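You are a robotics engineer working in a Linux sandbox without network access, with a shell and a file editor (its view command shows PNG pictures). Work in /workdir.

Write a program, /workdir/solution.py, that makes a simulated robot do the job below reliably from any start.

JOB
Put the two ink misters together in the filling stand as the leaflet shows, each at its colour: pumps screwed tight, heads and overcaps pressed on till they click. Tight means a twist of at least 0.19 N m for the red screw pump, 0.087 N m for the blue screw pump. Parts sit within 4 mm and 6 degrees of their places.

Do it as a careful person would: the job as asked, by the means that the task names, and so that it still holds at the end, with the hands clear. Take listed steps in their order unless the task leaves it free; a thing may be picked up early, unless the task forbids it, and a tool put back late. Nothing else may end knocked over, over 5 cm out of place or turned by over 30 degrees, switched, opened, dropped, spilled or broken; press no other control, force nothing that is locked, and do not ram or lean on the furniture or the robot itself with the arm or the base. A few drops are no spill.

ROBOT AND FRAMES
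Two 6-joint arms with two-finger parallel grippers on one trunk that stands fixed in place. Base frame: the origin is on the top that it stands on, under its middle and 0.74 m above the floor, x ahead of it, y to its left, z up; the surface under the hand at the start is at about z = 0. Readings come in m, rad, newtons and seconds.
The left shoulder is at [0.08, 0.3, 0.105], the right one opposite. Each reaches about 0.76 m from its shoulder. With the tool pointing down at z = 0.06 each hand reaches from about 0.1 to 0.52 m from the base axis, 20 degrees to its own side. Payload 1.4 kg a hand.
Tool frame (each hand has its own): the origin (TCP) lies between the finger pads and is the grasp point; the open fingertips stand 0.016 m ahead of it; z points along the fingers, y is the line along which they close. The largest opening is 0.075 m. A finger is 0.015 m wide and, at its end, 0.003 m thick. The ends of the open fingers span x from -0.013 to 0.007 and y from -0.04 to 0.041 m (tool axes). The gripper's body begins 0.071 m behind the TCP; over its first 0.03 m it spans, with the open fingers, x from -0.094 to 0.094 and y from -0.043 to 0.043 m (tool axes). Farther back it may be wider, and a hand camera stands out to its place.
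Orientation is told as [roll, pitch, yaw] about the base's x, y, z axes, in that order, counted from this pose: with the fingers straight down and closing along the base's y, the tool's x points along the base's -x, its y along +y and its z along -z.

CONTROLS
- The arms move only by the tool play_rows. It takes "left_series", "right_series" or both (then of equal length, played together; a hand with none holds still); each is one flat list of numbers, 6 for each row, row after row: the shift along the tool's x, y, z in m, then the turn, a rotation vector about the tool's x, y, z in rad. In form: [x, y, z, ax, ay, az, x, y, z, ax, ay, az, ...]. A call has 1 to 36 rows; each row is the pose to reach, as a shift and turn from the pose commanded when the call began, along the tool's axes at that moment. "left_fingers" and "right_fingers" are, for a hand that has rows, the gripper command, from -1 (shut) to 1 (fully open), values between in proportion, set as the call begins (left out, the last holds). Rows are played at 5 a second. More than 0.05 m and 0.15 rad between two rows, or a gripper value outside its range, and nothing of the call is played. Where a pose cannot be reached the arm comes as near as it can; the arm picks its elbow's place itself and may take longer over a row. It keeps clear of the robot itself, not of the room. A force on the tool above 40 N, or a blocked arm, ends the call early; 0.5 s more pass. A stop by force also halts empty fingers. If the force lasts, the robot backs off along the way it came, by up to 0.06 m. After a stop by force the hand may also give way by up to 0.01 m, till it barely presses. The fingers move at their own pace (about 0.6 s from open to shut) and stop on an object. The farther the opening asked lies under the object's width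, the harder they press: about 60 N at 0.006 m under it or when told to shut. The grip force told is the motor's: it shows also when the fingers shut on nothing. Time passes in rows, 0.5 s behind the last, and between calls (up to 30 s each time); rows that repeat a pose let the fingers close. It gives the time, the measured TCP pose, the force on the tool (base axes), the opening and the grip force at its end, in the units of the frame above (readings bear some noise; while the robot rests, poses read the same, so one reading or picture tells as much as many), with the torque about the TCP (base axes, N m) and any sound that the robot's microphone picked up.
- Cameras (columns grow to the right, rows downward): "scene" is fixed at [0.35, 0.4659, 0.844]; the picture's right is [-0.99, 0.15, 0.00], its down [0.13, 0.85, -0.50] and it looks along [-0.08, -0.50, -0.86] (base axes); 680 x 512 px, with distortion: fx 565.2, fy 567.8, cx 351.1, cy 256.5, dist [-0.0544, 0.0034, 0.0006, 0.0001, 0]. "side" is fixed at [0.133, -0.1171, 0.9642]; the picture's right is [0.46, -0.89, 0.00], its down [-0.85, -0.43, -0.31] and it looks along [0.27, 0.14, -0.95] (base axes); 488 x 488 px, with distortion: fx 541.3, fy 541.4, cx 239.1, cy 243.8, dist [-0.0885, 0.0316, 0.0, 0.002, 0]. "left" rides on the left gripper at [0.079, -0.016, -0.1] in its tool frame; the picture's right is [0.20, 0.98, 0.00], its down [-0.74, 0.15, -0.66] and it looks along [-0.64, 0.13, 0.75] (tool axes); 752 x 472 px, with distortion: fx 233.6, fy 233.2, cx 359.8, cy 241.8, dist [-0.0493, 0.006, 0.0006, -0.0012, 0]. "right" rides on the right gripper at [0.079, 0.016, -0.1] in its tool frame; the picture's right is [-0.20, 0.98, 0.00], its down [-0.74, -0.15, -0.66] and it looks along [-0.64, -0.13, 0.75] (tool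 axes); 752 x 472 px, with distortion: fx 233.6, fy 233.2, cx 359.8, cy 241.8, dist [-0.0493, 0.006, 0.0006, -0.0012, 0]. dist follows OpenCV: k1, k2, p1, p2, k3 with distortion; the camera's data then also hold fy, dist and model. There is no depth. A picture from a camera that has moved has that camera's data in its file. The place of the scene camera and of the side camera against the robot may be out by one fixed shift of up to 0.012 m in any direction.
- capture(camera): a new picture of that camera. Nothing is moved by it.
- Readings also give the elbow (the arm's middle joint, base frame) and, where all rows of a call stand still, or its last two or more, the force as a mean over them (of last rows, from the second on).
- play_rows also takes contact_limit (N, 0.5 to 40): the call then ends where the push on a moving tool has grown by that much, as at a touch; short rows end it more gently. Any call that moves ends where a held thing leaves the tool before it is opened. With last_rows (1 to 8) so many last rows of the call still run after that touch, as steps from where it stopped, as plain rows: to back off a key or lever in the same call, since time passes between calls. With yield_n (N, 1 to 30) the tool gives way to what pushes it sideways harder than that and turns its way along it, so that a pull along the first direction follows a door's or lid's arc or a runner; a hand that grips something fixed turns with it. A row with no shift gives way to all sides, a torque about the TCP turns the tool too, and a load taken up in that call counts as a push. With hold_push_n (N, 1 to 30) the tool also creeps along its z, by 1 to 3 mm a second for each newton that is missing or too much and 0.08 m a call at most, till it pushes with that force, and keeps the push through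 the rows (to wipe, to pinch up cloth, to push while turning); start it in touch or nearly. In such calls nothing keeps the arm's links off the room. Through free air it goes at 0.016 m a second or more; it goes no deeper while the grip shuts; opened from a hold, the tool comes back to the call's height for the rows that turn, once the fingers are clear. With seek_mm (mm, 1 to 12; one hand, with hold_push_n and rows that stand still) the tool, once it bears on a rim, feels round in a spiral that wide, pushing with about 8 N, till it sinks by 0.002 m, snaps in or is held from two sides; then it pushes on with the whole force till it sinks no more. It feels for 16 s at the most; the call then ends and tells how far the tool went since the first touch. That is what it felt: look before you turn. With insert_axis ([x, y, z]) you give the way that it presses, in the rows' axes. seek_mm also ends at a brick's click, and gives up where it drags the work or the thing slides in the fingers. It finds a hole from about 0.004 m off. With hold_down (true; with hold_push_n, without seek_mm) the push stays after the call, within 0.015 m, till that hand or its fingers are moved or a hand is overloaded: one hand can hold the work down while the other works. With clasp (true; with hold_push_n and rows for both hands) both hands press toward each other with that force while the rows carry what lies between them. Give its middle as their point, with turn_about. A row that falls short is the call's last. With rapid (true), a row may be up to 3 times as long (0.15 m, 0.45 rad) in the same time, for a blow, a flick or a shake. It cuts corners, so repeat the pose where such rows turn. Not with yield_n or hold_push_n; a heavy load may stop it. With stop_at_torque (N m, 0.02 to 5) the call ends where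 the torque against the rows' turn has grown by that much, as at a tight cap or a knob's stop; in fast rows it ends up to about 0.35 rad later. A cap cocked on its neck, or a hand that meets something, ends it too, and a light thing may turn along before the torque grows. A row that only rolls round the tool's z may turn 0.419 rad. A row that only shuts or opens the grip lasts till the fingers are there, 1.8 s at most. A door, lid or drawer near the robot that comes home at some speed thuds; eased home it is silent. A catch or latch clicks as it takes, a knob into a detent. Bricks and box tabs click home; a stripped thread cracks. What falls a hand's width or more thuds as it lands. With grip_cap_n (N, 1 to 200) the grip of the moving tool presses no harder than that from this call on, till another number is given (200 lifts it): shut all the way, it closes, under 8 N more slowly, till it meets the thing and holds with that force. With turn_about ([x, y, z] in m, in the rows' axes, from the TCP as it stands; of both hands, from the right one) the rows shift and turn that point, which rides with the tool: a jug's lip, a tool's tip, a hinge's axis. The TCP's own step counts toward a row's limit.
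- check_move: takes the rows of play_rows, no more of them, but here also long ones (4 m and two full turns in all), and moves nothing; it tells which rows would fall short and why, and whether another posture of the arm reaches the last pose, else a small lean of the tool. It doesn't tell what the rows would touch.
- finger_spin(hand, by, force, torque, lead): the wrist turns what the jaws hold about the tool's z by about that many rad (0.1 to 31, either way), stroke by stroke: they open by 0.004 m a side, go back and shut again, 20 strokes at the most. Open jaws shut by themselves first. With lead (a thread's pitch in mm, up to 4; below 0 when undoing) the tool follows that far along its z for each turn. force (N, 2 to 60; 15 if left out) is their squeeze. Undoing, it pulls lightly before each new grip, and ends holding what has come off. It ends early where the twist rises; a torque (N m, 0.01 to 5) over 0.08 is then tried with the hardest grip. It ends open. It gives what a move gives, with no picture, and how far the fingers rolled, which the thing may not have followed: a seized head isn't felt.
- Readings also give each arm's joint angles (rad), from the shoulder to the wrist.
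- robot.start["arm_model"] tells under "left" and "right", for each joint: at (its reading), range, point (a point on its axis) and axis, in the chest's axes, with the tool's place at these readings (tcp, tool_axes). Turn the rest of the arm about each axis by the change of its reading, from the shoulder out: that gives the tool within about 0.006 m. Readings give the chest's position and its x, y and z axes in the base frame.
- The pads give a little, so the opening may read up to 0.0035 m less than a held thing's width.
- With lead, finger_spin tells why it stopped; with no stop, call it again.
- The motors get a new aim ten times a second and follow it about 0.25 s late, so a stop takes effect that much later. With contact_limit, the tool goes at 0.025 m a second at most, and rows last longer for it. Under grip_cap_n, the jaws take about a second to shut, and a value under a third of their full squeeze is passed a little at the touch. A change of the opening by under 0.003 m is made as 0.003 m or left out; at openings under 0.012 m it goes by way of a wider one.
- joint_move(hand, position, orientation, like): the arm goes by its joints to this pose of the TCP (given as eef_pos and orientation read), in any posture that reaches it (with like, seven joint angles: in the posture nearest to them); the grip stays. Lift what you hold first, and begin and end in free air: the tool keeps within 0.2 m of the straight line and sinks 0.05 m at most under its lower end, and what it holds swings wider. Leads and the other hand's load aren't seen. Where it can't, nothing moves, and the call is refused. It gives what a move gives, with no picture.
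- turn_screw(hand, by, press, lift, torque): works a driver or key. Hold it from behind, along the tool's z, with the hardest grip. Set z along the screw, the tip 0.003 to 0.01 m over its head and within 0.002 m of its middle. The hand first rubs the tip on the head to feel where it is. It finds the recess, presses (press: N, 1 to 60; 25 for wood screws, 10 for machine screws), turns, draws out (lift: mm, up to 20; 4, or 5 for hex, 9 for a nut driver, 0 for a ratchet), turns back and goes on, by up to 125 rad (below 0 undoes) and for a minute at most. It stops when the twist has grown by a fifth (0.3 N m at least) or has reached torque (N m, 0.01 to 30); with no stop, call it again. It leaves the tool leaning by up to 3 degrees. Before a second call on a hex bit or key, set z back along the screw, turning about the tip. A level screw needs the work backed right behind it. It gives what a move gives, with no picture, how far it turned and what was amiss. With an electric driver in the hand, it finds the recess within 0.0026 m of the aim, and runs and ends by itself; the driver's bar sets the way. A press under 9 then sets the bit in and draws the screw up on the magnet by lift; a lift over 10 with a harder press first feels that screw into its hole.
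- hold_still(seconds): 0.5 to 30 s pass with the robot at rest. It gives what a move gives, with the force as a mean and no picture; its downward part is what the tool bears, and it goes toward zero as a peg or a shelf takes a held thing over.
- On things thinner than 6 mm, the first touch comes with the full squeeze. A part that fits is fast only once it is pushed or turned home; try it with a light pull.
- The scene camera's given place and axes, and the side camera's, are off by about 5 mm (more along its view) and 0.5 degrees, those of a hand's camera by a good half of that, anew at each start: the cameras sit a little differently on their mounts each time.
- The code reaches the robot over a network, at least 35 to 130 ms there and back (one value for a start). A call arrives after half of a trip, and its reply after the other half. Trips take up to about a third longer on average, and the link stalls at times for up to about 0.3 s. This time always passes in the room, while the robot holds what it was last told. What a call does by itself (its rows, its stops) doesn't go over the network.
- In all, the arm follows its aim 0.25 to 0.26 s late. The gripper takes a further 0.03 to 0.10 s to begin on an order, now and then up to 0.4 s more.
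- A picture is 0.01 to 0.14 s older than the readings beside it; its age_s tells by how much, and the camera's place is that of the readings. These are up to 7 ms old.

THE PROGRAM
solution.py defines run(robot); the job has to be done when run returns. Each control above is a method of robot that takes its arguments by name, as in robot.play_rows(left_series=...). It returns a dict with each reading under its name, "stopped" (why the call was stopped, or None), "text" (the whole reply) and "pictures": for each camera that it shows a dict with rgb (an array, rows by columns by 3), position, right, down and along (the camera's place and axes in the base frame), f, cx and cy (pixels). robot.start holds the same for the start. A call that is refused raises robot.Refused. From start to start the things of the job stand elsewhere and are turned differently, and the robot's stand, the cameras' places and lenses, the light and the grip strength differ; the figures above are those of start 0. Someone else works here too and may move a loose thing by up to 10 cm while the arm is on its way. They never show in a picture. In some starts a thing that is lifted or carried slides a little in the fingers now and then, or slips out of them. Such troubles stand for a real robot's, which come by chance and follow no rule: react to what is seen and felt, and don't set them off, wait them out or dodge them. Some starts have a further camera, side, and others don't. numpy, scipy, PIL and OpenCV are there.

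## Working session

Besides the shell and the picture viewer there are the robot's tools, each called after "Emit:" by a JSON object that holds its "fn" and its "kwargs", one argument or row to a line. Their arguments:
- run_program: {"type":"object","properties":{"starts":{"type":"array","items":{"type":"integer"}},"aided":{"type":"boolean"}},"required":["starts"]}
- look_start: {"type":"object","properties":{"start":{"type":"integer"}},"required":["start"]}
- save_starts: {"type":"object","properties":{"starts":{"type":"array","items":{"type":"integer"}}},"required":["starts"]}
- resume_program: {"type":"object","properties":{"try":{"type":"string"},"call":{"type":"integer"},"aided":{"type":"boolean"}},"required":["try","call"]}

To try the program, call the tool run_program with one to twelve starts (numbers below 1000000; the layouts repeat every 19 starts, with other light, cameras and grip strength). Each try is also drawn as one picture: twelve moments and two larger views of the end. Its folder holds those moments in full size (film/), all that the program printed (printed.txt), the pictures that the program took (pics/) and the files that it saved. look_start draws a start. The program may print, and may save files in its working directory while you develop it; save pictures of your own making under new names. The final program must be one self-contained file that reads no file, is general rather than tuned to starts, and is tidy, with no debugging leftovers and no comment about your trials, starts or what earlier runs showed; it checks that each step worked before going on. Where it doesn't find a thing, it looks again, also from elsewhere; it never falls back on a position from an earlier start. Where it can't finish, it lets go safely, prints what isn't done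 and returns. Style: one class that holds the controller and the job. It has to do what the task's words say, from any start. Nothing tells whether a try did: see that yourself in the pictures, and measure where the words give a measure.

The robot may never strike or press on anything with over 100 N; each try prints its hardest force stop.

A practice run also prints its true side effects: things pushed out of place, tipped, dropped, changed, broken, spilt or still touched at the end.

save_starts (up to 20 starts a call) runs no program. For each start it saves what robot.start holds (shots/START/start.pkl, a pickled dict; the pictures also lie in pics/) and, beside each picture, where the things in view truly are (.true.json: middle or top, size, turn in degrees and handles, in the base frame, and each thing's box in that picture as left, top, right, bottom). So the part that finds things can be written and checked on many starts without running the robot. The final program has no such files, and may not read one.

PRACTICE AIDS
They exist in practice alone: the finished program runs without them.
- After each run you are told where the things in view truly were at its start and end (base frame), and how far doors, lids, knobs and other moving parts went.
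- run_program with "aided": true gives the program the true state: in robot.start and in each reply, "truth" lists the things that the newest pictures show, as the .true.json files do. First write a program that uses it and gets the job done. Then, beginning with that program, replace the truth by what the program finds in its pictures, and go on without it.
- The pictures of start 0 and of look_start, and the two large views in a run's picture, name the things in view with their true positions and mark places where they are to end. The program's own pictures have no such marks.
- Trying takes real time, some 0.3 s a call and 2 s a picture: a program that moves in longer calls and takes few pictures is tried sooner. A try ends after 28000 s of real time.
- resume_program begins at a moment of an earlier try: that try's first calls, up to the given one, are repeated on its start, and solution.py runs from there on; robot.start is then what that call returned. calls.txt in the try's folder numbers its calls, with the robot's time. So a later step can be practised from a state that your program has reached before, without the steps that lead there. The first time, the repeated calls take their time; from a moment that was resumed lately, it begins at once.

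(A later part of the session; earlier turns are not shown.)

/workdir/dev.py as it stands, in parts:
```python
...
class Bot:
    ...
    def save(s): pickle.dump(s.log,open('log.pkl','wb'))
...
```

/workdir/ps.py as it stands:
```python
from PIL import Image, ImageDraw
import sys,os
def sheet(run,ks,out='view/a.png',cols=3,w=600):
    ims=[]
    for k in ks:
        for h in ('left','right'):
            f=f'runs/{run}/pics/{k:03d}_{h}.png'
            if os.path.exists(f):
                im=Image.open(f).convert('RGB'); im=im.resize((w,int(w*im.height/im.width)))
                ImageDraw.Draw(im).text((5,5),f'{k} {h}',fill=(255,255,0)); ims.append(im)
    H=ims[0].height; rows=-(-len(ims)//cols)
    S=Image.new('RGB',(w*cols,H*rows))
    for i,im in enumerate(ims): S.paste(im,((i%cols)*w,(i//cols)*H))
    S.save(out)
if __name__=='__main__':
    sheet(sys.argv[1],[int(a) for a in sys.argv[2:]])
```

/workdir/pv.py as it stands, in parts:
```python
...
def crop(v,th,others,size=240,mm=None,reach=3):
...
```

Emit:
{"fn": "run_program", "kwargs": {
  "starts": [103,104,105,106]
}}

```text
start 103: the program ran to its end; ended at 1642 s after 580 calls; force stops 0; side effects: none; picture: runs/113_start103/film.png
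truly, at the start (base frame, m): filling stand middle [0.378, 0.035, 0.023], turned 136.0 degrees; red spray bottle middle [0.27, -0.188, 0.051], turned 120.0 degrees; blue spray bottle middle [0.389, 0.215, 0.051], turned -108.0 degrees; red screw pump middle [0.412, -0.263, 0.066], turned -87.0 degrees; red spray head middle [0.317, -0.119, 0.015], turned -94.0 degrees; red overcap middle [0.326, 0.211, 0.024], turned -90.0 degrees; blue screw pump middle [0.413, -0.196, 0.066], turned -90.0 degrees; blue spray head middle [0.355, 0.156, 0.015], turned -60.0 degrees; blue overcap middle [0.463, -0.085, 0.02], turned 86.0 degrees; pump rack middle [0.414, -0.229, 0.045], turned -90.0 degrees; mister project board middle [0.345, 0.011, 0.004], turned -90.0 degrees; mister leaflet middle [0.625, 0.0, 0.133], turned -90.0 degrees
truly, at the end (base frame, m): filling stand middle [0.378, 0.035, 0.023], turned 135.0 degrees; red spray bottle middle [0.405, -0.002, 0.055], turned -57.0 degrees; blue spray bottle middle [0.34, 0.06, 0.055], turned 91.0 degrees; red screw pump middle [0.405, -0.002, 0.072], turned 145.0 degrees; red overcap middle [0.405, -0.002, 0.12], turned -61.0 degrees; blue screw pump middle [0.34, 0.06, 0.072], turned 169.0 degrees; blue spray head middle [0.34, 0.06, 0.121], turned -118.0 degrees; blue overcap middle [0.34, 0.06, 0.12], turned -169.0 degrees; pump rack middle [0.414, -0.229, 0.045], turned -91.0 degrees; mister project board middle [0.345, 0.011, 0.004], turned -90.0 degrees
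Both misters are put together.

start 104: the program ran to its end; ended at 1184 s after 492 calls; force stops 0; side effects: none; picture: runs/113_start104/film.png
truly, at the start (base frame, m): filling stand middle [0.313, 0.097, 0.023], turned -91.0 degrees; red spray bottle middle [0.391, 0.104, 0.051], turned 129.0 degrees; blue spray bottle middle [0.307, 0.303, 0.051], turned -154.0 degrees; red screw pump middle [0.407, -0.179, 0.066], turned -91.0 degrees; red spray head middle [0.363, -0.009, 0.015], turned 111.0 degrees; red overcap middle [0.37, 0.279, 0.021], turned 38.0 degrees; blue screw pump middle [0.408, -0.113, 0.066], turned -91.0 degrees; blue spray head middle [0.378, 0.162, 0.015], turned 37.0 degrees; blue overcap middle [0.439, 0.02, 0.021], turned 102.0 degrees; pump rack middle [0.408, -0.146, 0.045], turned -91.0 degrees; mister project board middle [0.343, 0.096, 0.004], turned -91.0 degrees; mister leaflet middle [0.625, 0.1, 0.133], turned -90.0 degrees; folded teal t-shirt middle [0.326, -0.704, 0.01], turned -91.0 degrees; folded teal t-shirt middle [0.321, -0.709, 0.03], turned -89.0 degrees
truly, at the end (base frame, m): filling stand middle [0.313, 0.097, 0.023], turned -92.0 degrees; red spray bottle middle [0.322, 0.14, 0.055], turned -48.0 degrees; blue spray bottle middle [0.321, 0.05, 0.055], turned -6.0 degrees; red screw pump middle [0.322, 0.14, 0.072], turned 140.0 degrees; red spray head middle [0.322, 0.14, 0.121], turned 141.0 degrees; red overcap middle [0.322, 0.14, 0.12], turned -176.0 degrees; blue screw pump middle [0.321, 0.05, 0.072], turned 111.0 degrees; blue spray head middle [0.321, 0.05, 0.121], turned 7.0 degrees; blue overcap middle [0.321, 0.05, 0.12], turned -174.0 degrees; pump rack middle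 [0.408, -0.146, 0.045], turned -91.0 degrees; mister project board middle [0.343, 0.096, 0.004], turned -91.0 degrees; folded teal t-shirt middle [0.321, -0.709, 0.03], turned -89.0 degrees; folded teal t-shirt middle [0.326, -0.704, 0.01], turned -91.0 degrees; mister leaflet middle [0.625, 0.1, 0.133], turned -90.0 degrees
Both misters are put together.

start 105: the program ran to its end; ended at 1212 s after 488 calls; force stops 0; side effects: none; picture: runs/113_start105/film.png
truly, at the start (base frame, m): filling stand middle [0.284, 0.056, 0.023], turned 180.0 degrees; red spray bottle middle [0.463, 0.097, 0.051], turned -146.0 degrees; blue spray bottle middle [0.353, 0.249, 0.051], turned -33.0 degrees; red screw pump middle [0.425, -0.173, 0.066], turned -90.0 degrees; red spray head middle [0.337, -0.016, 0.015], turned -5.0 degrees; red overcap middle [0.381, 0.304, 0.021], turned -34.0 degrees; blue screw pump middle [0.425, -0.107, 0.066], turned -90.0 degrees; blue spray head middle [0.284, 0.234, 0.015], turned -177.0 degrees; blue overcap middle [0.406, 0.041, 0.021], turned 153.0 degrees; pump rack middle [0.425, -0.14, 0.045], turned -90.0 degrees; mister project board middle [0.355, 0.1, 0.004], turned -90.0 degrees; mister leaflet middle [0.625, 0.1, 0.133], turned -90.0 degrees; folded teal t-shirt middle [0.326, -0.704, 0.01], turned -91.0 degrees; folded teal t-shirt middle [0.321, -0.709, 0.03], turned -89.0 degrees
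truly, at the end (base frame, m): filling stand middle [0.284, 0.056, 0.023], turned 180.0 degrees; red spray bottle middle [0.33, 0.047, 0.055], turned 25.0 degrees; blue spray bottle middle [0.24, 0.047, 0.055], turned 87.0 degrees; red screw pump middle [0.33, 0.047, 0.072], turned 125.0 degrees; red overcap middle [0.33, 0.047, 0.12], turned 104.0 degrees; blue screw pump middle [0.24, 0.047, 0.072], turned 135.0 degrees; blue overcap middle [0.24, 0.047, 0.12], turned 23.0 degrees; pump rack middle [0.425, -0.14, 0.045], turned -90.0 degrees; mister project board middle [0.355, 0.1, 0.004], turned -90.0 degrees; folded teal t-shirt middle [0.321, -0.709, 0.03], turned -89.0 degrees; folded teal t-shirt middle [0.326, -0.704, 0.01], turned -91.0 degrees; mister leaflet middle [0.625, 0.1, 0.133], turned -90.0 degrees
Both misters are put together.

start 106: the program ran to its end; ended at 1242 s after 470 calls; force stops 0; side effects: none; picture: runs/113_start106/film.png
truly, at the start (base frame, m): filling stand middle [0.267, -0.051, 0.023], turned -91.0 degrees; red spray bottle middle [0.418, -0.02, 0.051], turned -4.0 degrees; blue spray bottle middle [0.395, 0.1, 0.051], turned -74.0 degrees; red screw pump middle [0.363, -0.325, 0.066], turned -91.0 degrees; red spray head middle [0.263, -0.236, 0.015], turned 25.0 degrees; red overcap middle [0.312, 0.134, 0.021], turned -29.0 degrees; blue screw pump middle [0.364, -0.259, 0.066], turned -91.0 degrees; blue spray head middle [0.317, -0.022, 0.015], turned -88.0 degrees; blue overcap middle [0.357, -0.097, 0.021], turned -59.0 degrees; pump rack middle [0.364, -0.292, 0.045], turned -91.0 degrees; mister project board middle [0.297, -0.051, 0.004], turned -91.0 degrees; mister leaflet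 middle [0.581, -0.05, 0.133], turned -89.0 degrees
truly, at the end (base frame, m): filling stand middle [0.267, -0.051, 0.023], turned -91.0 degrees; red spray bottle middle [0.277, -0.006, 0.055], turned 179.0 degrees; blue spray bottle middle [0.275, -0.096, 0.055], turned 33.0 degrees; red screw pump middle [0.277, -0.006, 0.072], turned -177.0 degrees; red spray head middle [0.277, -0.006, 0.121], turned 5.0 degrees; red overcap middle [0.277, -0.006, 0.12], turned 89.0 degrees; blue screw pump middle [0.275, -0.096, 0.072], turned 115.0 degrees; blue spray head middle [0.275, -0.096, 0.121], turned 72.0 degrees; blue overcap middle [0.275, -0.096, 0.12], turned 169.0 degrees; pump rack middle [0.364, -0.292, 0.045], turned -91.0 degrees; mister project board middle [0.297, -0.051, 0.004], turned -91.0 degrees; mister leaflet middle [0.581, -0.05, 0.133], turned -89.0 degrees
Both misters are put together.
```

```bash
cd /workdir && grep -n joint_move runs/11[123]_start*/calls.txt | grep -v ":3:\|:5:"; cat pmap.py; ls runs/113_start105; for r in 112_start102 113_start103 113_start105; do echo $r; ls runs/$r/pics/*.png | sed 's/.*\///; s/.png//' | tail -50 | tr '\n' ' '; echo; done
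```

```text
import glob,os,sys
def pmap(run):
    caps=[int(l.split()[0]) for l in open(f'/workdir/runs/{run}/calls.txt') if 'capture' in l]
    pics=sorted(int(os.path.basename(f)[:-4].split('_')[0]) for f in glob.glob(f'/workdir/runs/{run}/pics/*.png') if not os.path.basename(f).startswith('000'))
    return dict(zip(pics,caps))
if __name__=='__main__':
    m=pmap(sys.argv[1]); print({k:m[k] for k in m if int(sys.argv[2])<=k<=int(sys.argv[3])})
calls.txt
film
film.png
pics
printed.txt
solution.py
112_start102
342_right 344_right 346_right 348_right 351_right 355_right 357_right 363_right 368_left 372_left 377_left 380_left 386_left 388_left 390_left 393_left 399_left 403_left 405_left 412_left 417_right 421_right 423_right 425_right 428_right 434_right 436_right 437_right 441_right 443_right 446_right 449_right 453_right 460_right 464_left 467_left 469_left 471_left 473_left 476_left 481_left 483_left 484_left 487_left 489_left 492_left 494_left 497_left 503_left 509_left 
113_start103
471_left 473_left 475_left 481_left 483_left 485_left 490_left 492_left 493_left 498_left 502_left 504_left 506_left 509_left 512_left 517_left 522_left 526_left 530_left 538_left 543_right 548_right 550_right 552_right 555_right 559_right 565_right 567_right 569_right 572_right 576_right 578_right 580_right 582_right 584_right 587_right 592_right 594_right 595_right 600_right 604_right 608_right 611_right 614_right 616_right 620_right 623_right 628_right 632_right 639_right 
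113_start105
388_left 395_left 398_left 401_left 403_left 405_left 408_left 412_left 414_left 415_left 417_left 420_left 422_left 425_left 428_left 434_left 441_left 444_left 446_left 450_right 454_left 458_left 460_left 462_left 464_left 466_left 473_left 476_left 479_left 481_left 483_left 486_left 489_left 495_left 497_left 500_right 504_left 507_left 509_left 511_left 514_left 519_left 521_left 522_left 524_left 526_left 529_left 532_left 535_left 542_left 
```

```bash
cd /workdir && python3 - <<'EOF'
from ps import sheet
from PIL import Image
sheet('112_start102',[473,476,481],'view/b1.png')
sheet('113_start103',[481,485,490],'view/b2.png')
sheet('113_start105',[405,408,412],'view/b3.png')
sheet('113_start105',[511,514,519],'view/b4.png')
ims=[Image.open('view/b%d.png'%i) for i in (1,2,3,4)]
S=Image.new('RGB',(ims[0].width,sum(i.height for i in ims))); y=0
for i in ims: S.paste(i,(0,y)); y+=i.height
S.save('view/a.png')
EOF
```

```text
(no output)
```

View /workdir/view/a.png

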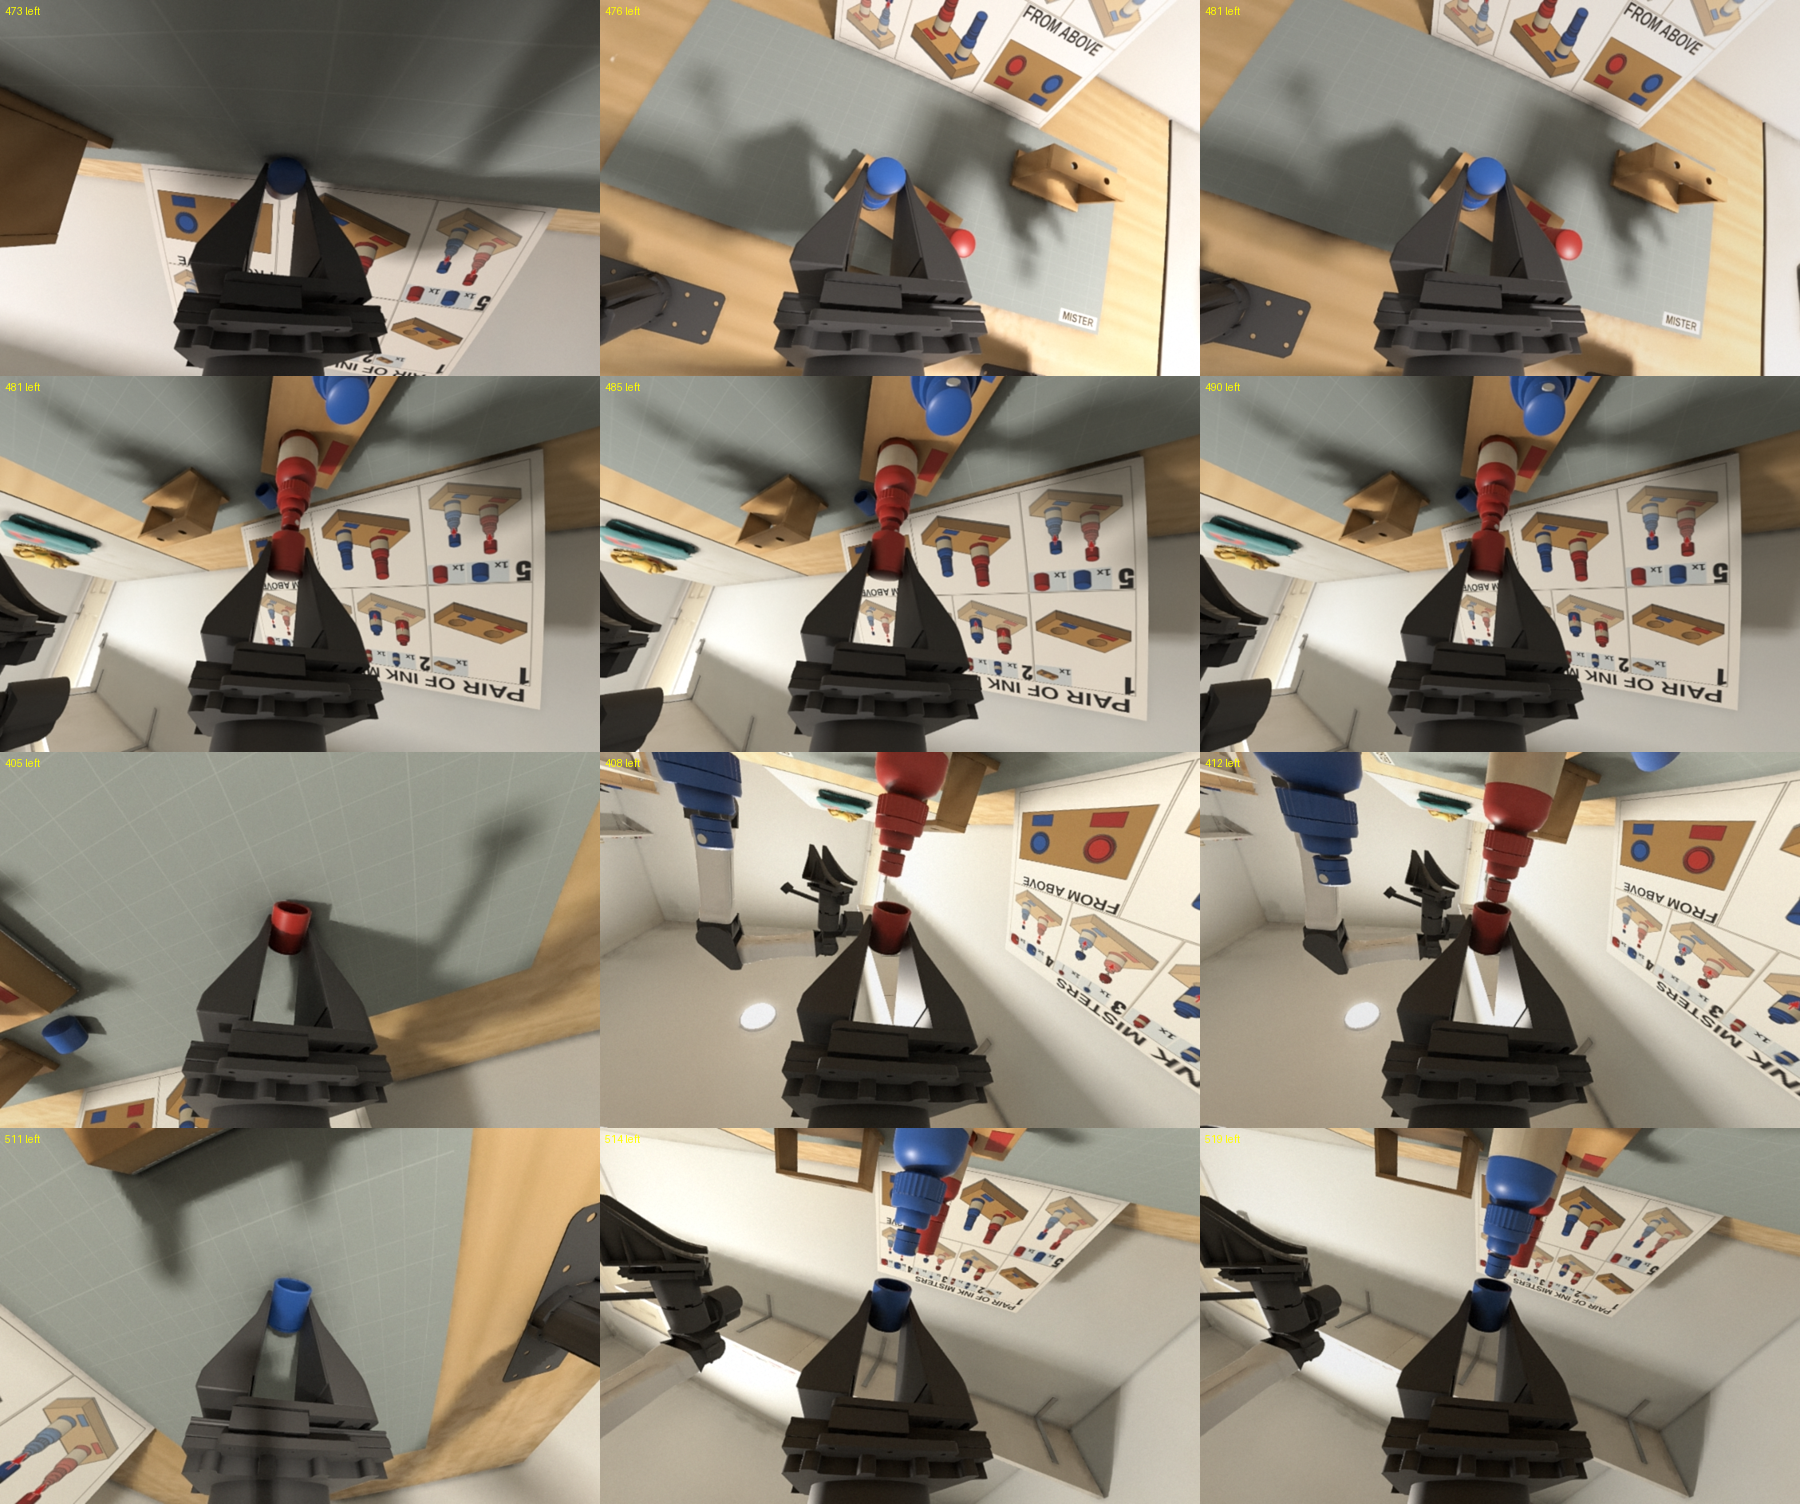

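```bash
cd /workdir && python3 ps.py 112_start102 412 417 428 434 460 464; python3 - <<'EOF'
import numpy as np
d={107:((.294,.094,-20),(.256,.117),(.34,.085)),96:((.327,.037,106),(.333,-.008),(.308,.077)),97:((.291,.074,150),(.328,.045),(.249,.091)),98:((.295,-.027,88),(.285,-.071),(.29,.018)),
99:((.275,.1,-90),(.284,.144),(.284,.054)),100:((.327,.043,150),(.363,.014),(.285,.059)),101:((.325,0,-90),(.332,.044),(.334,-.044)),102:((.282,.013,75),(.262,-.029),(.286,.058)),
103:((.378,.035,135),(.405,-.002),(.34,.06)),104:((.313,.097,-92),(.322,.14),(.321,.05)),105:((.284,.056,180),(.33,.047),(.24,.047)),106:((.267,-.051,-91),(.277,-.006),(.275,-.096))}
for k,(s,r,b) in d.items():
    a=np.radians(s[2]); R=np.array([[np.cos(a),-np.sin(a)],[np.sin(a),np.cos(a)]])
    print(k,*['%.1f'%(1000*np.linalg.norm(np.array(s[:2])+R@h-p)) for h,p in (([-.045,.008],r),([.045,.008],b))])
EOF
```

```text
107 1.6 1.5
96 1.4 1.5
97 2.1 1.7
98 0.8 1.4
99 1.4 1.4
100 1.1 1.1
101 1.4 1.4
102 0.9 0.5
103 1.0 1.3
104 1.8 2.4
105 1.4 1.4
106 1.2 0.8
```

View /workdir/view/a.png

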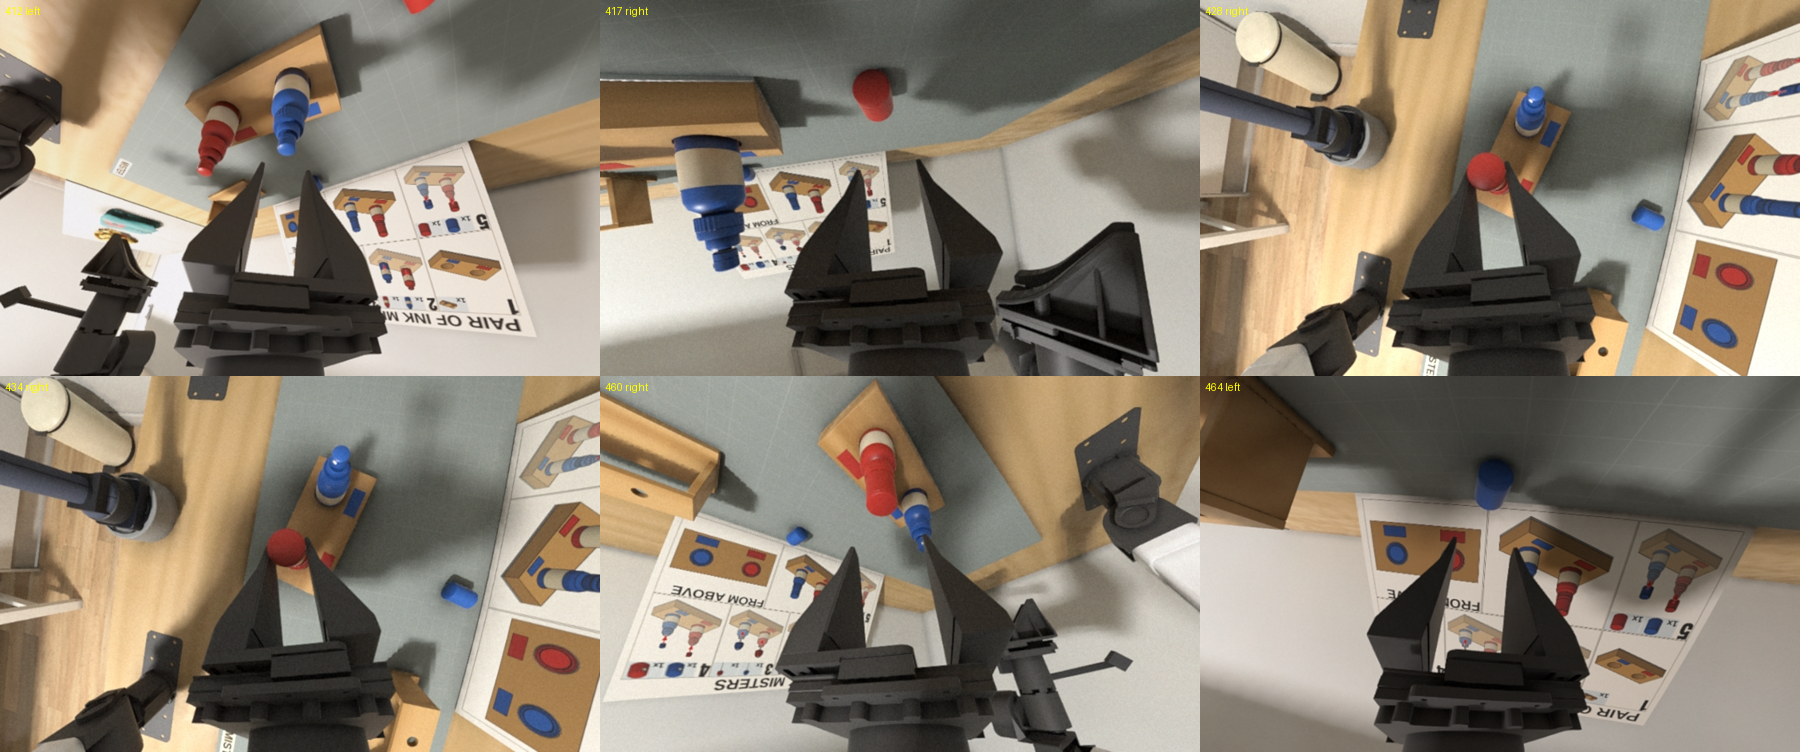

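```bash
cd /workdir && cat > allp.py <<'EOF'
import sys,glob,os
from PIL import Image,ImageDraw
for run in sys.argv[1:]:
    fs=[f for f in sorted(glob.glob(f'runs/{run}/pics/*.png')) if not os.path.basename(f).startswith('000')][16:]
    W=14; w,h=142,124; S=Image.new('RGB',(W*w,h*(-(-len(fs)//W))))
    for i,f in enumerate(fs):
        im=Image.open(f).convert('RGB').crop((240,70,480,280)).resize((w,h),Image.LANCZOS).point(lambda v:min(255,int(255*(v/255)**0.75)))
        ImageDraw.Draw(im).text((2,2),os.path.basename(f)[:5],fill='yellow'); S.paste(im,(i%W*w,i//W*h))
    S.save(f'view/all_{run}.png')
EOF
python3 allp.py $(ls runs | grep '^11[123]_')
```

```text
(no output)
```

View /workdir/view/all_113_start103.png

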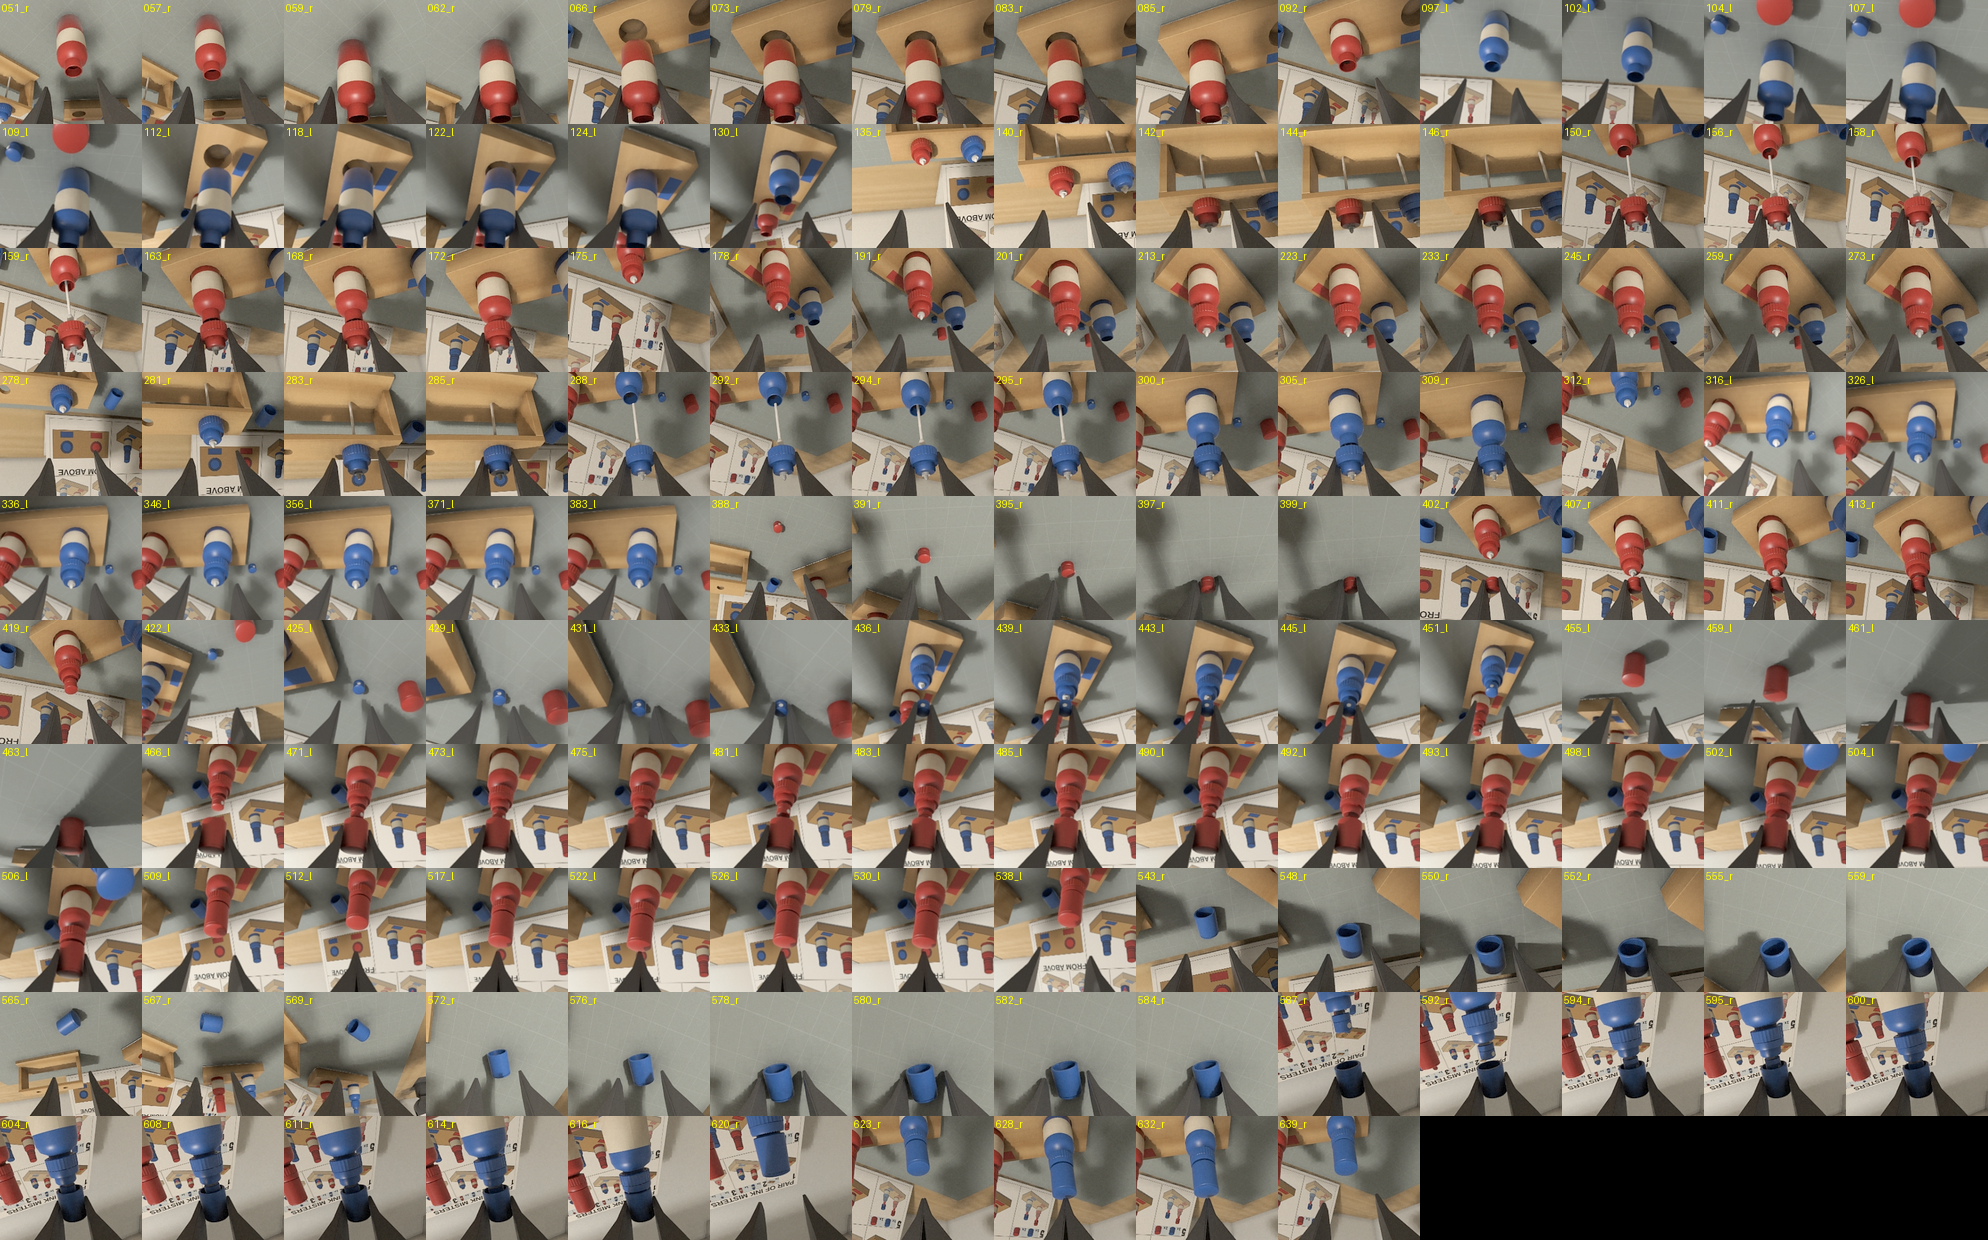

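View /workdir/view/all_112_start100.png

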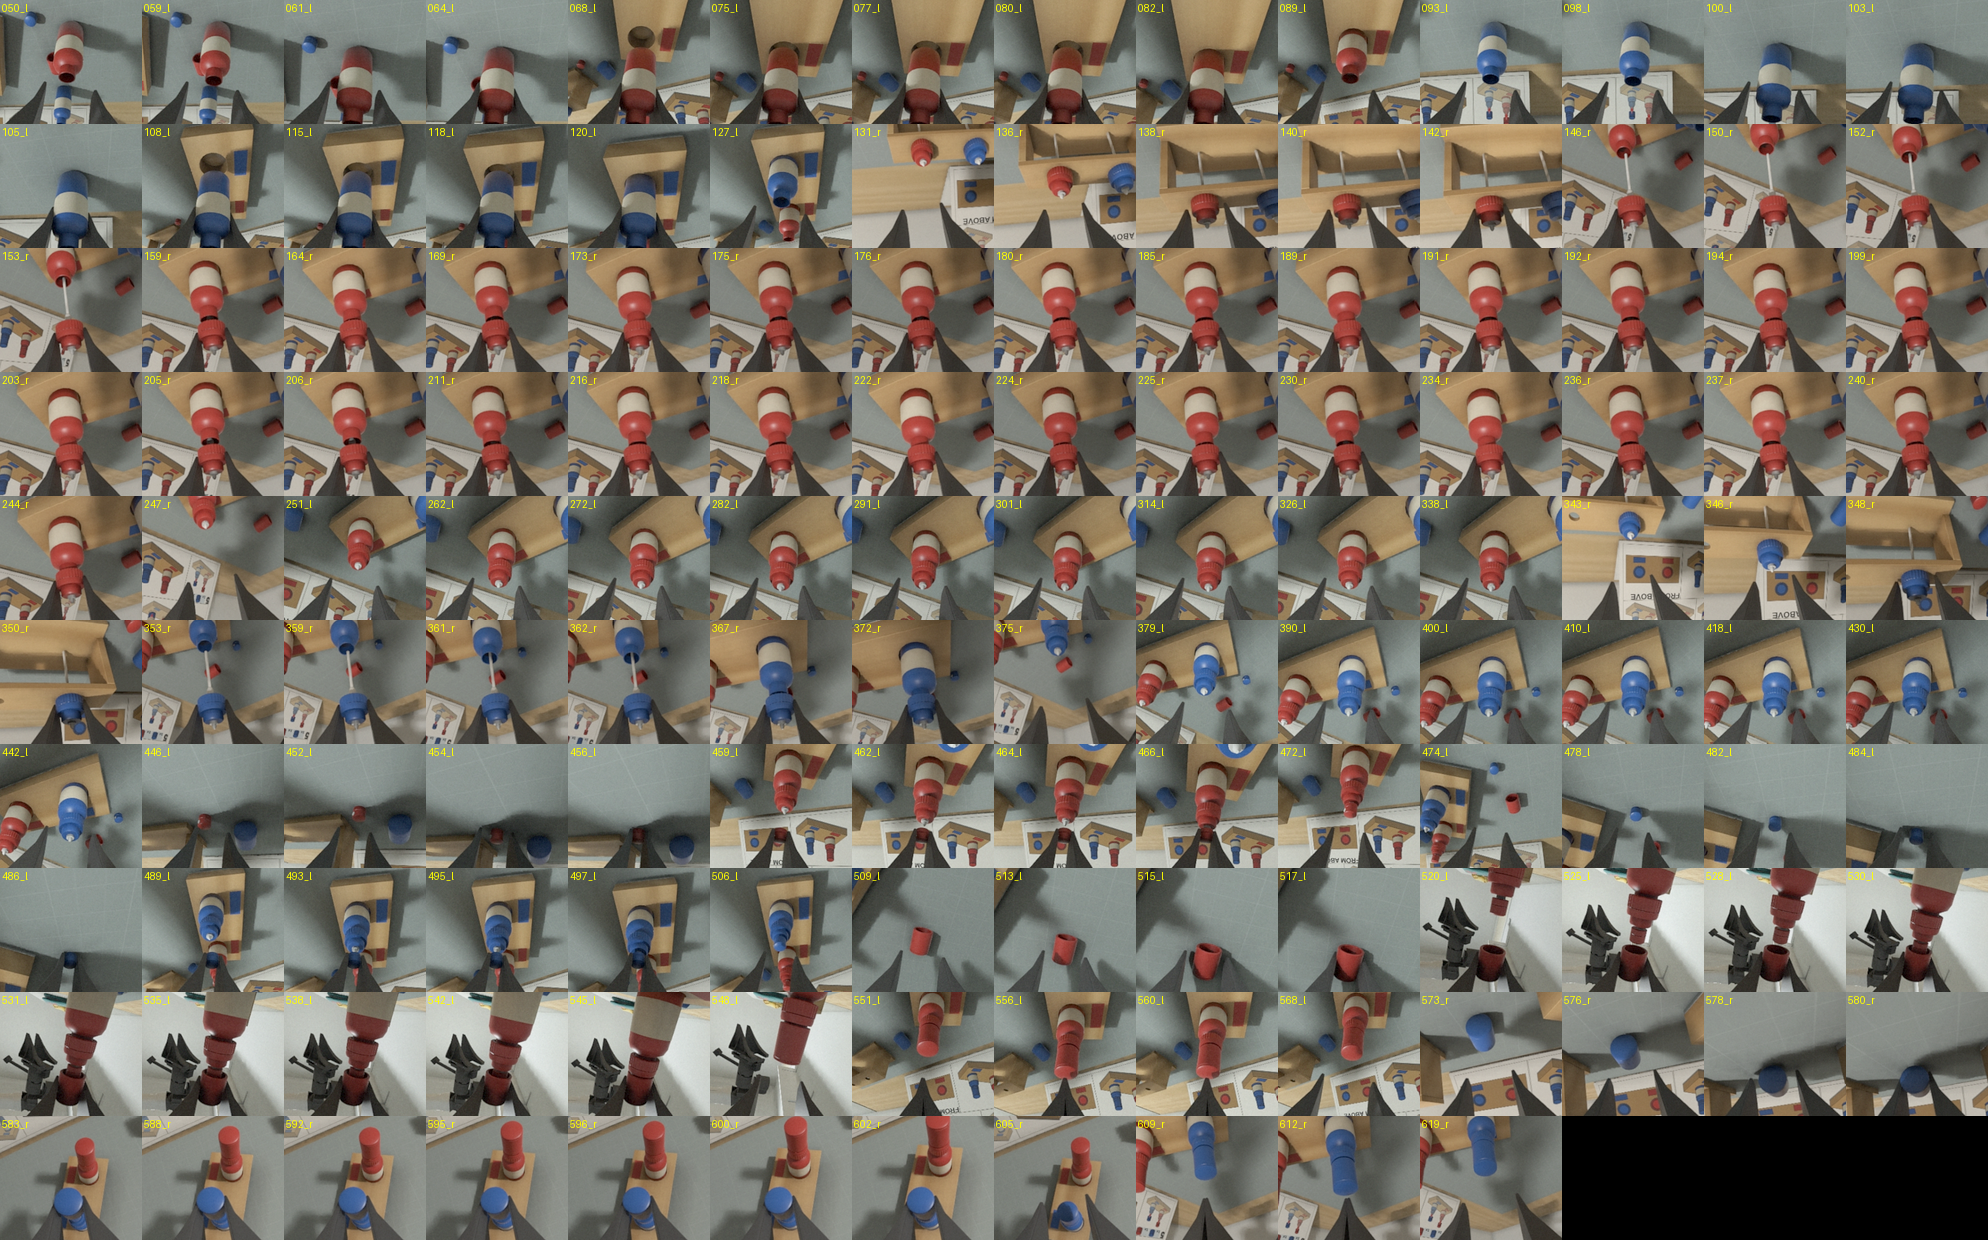

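View /workdir/view/all_112_start101.png

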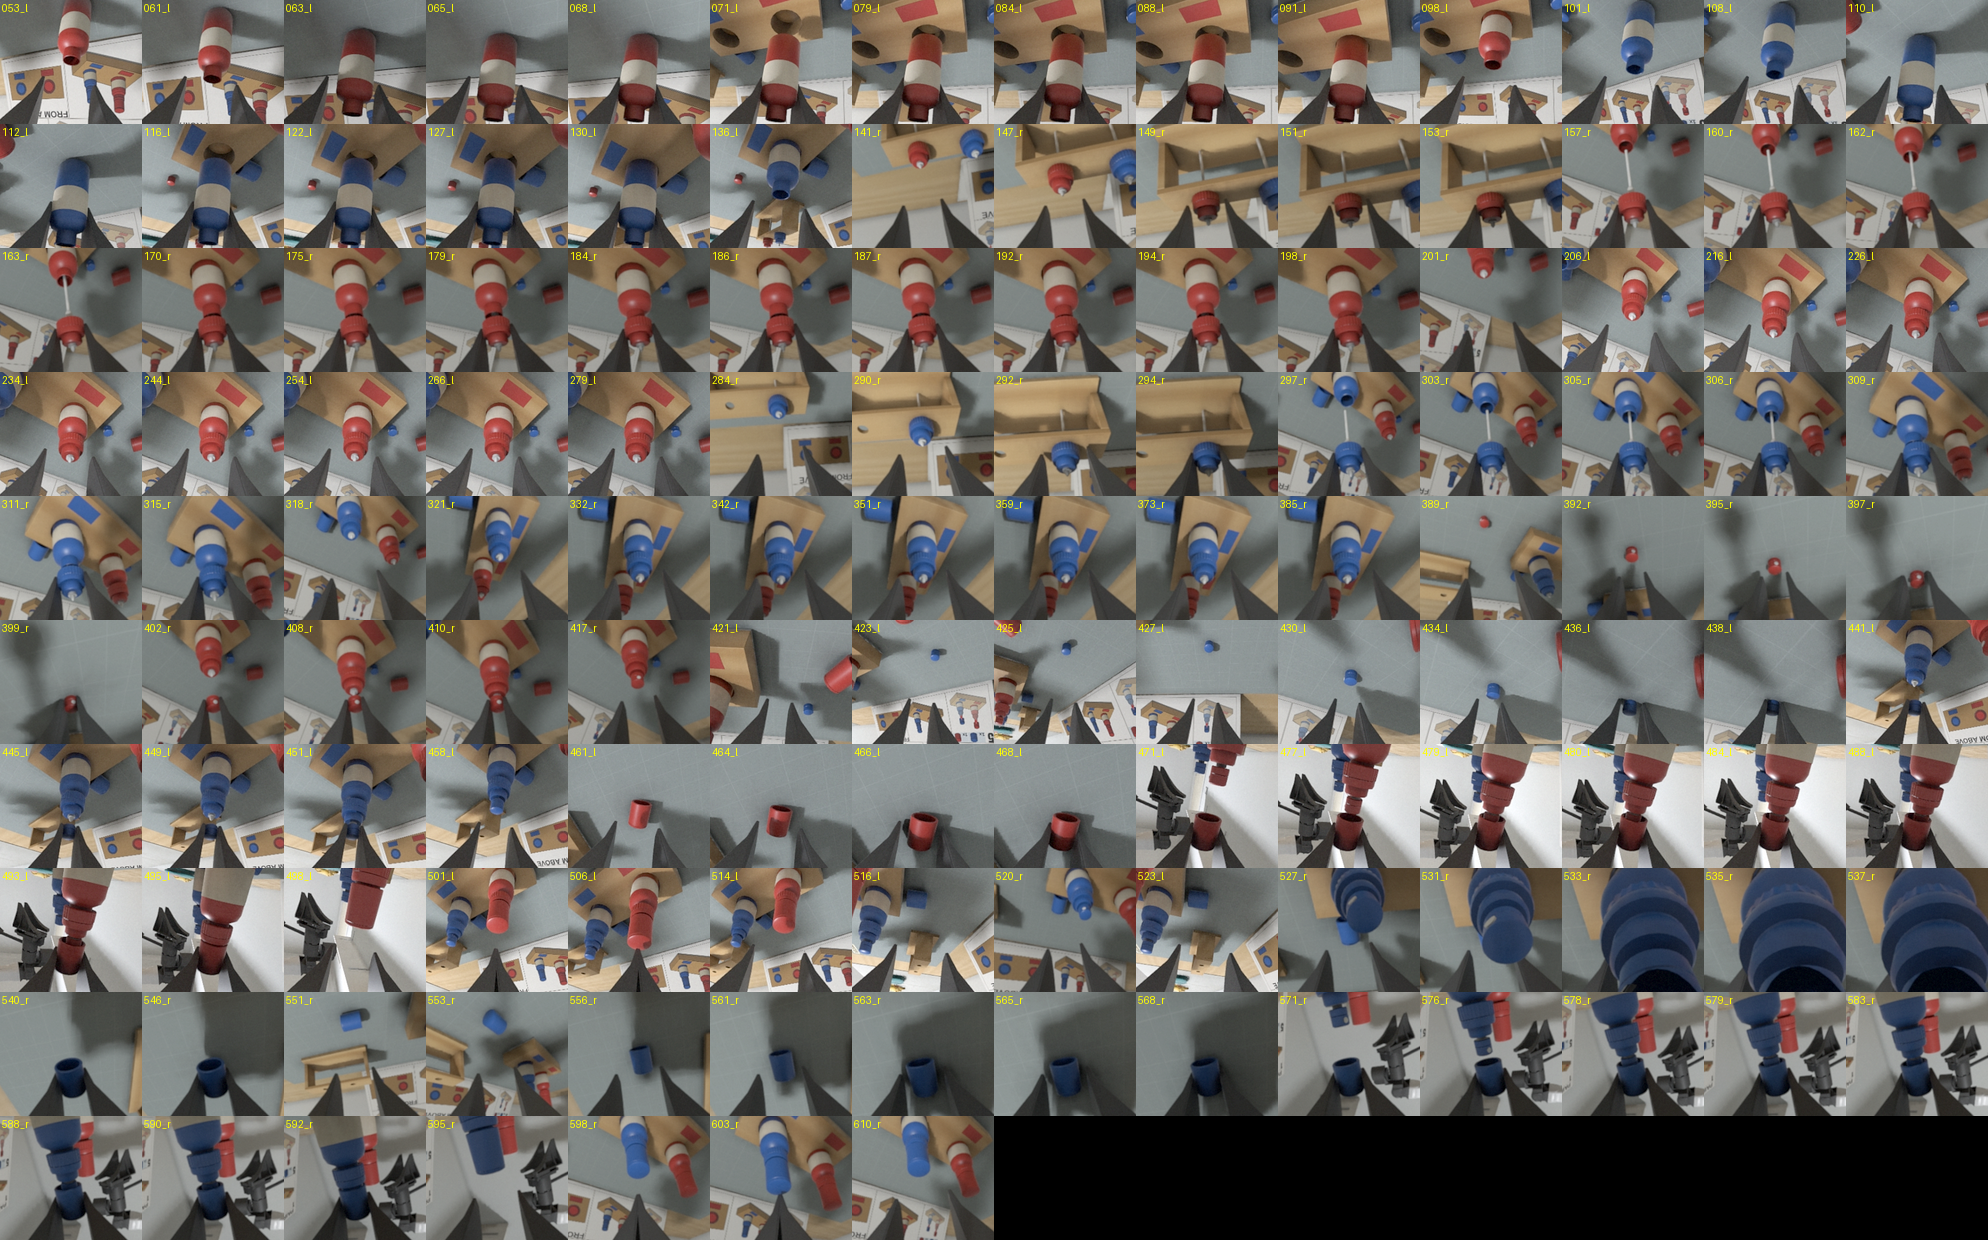

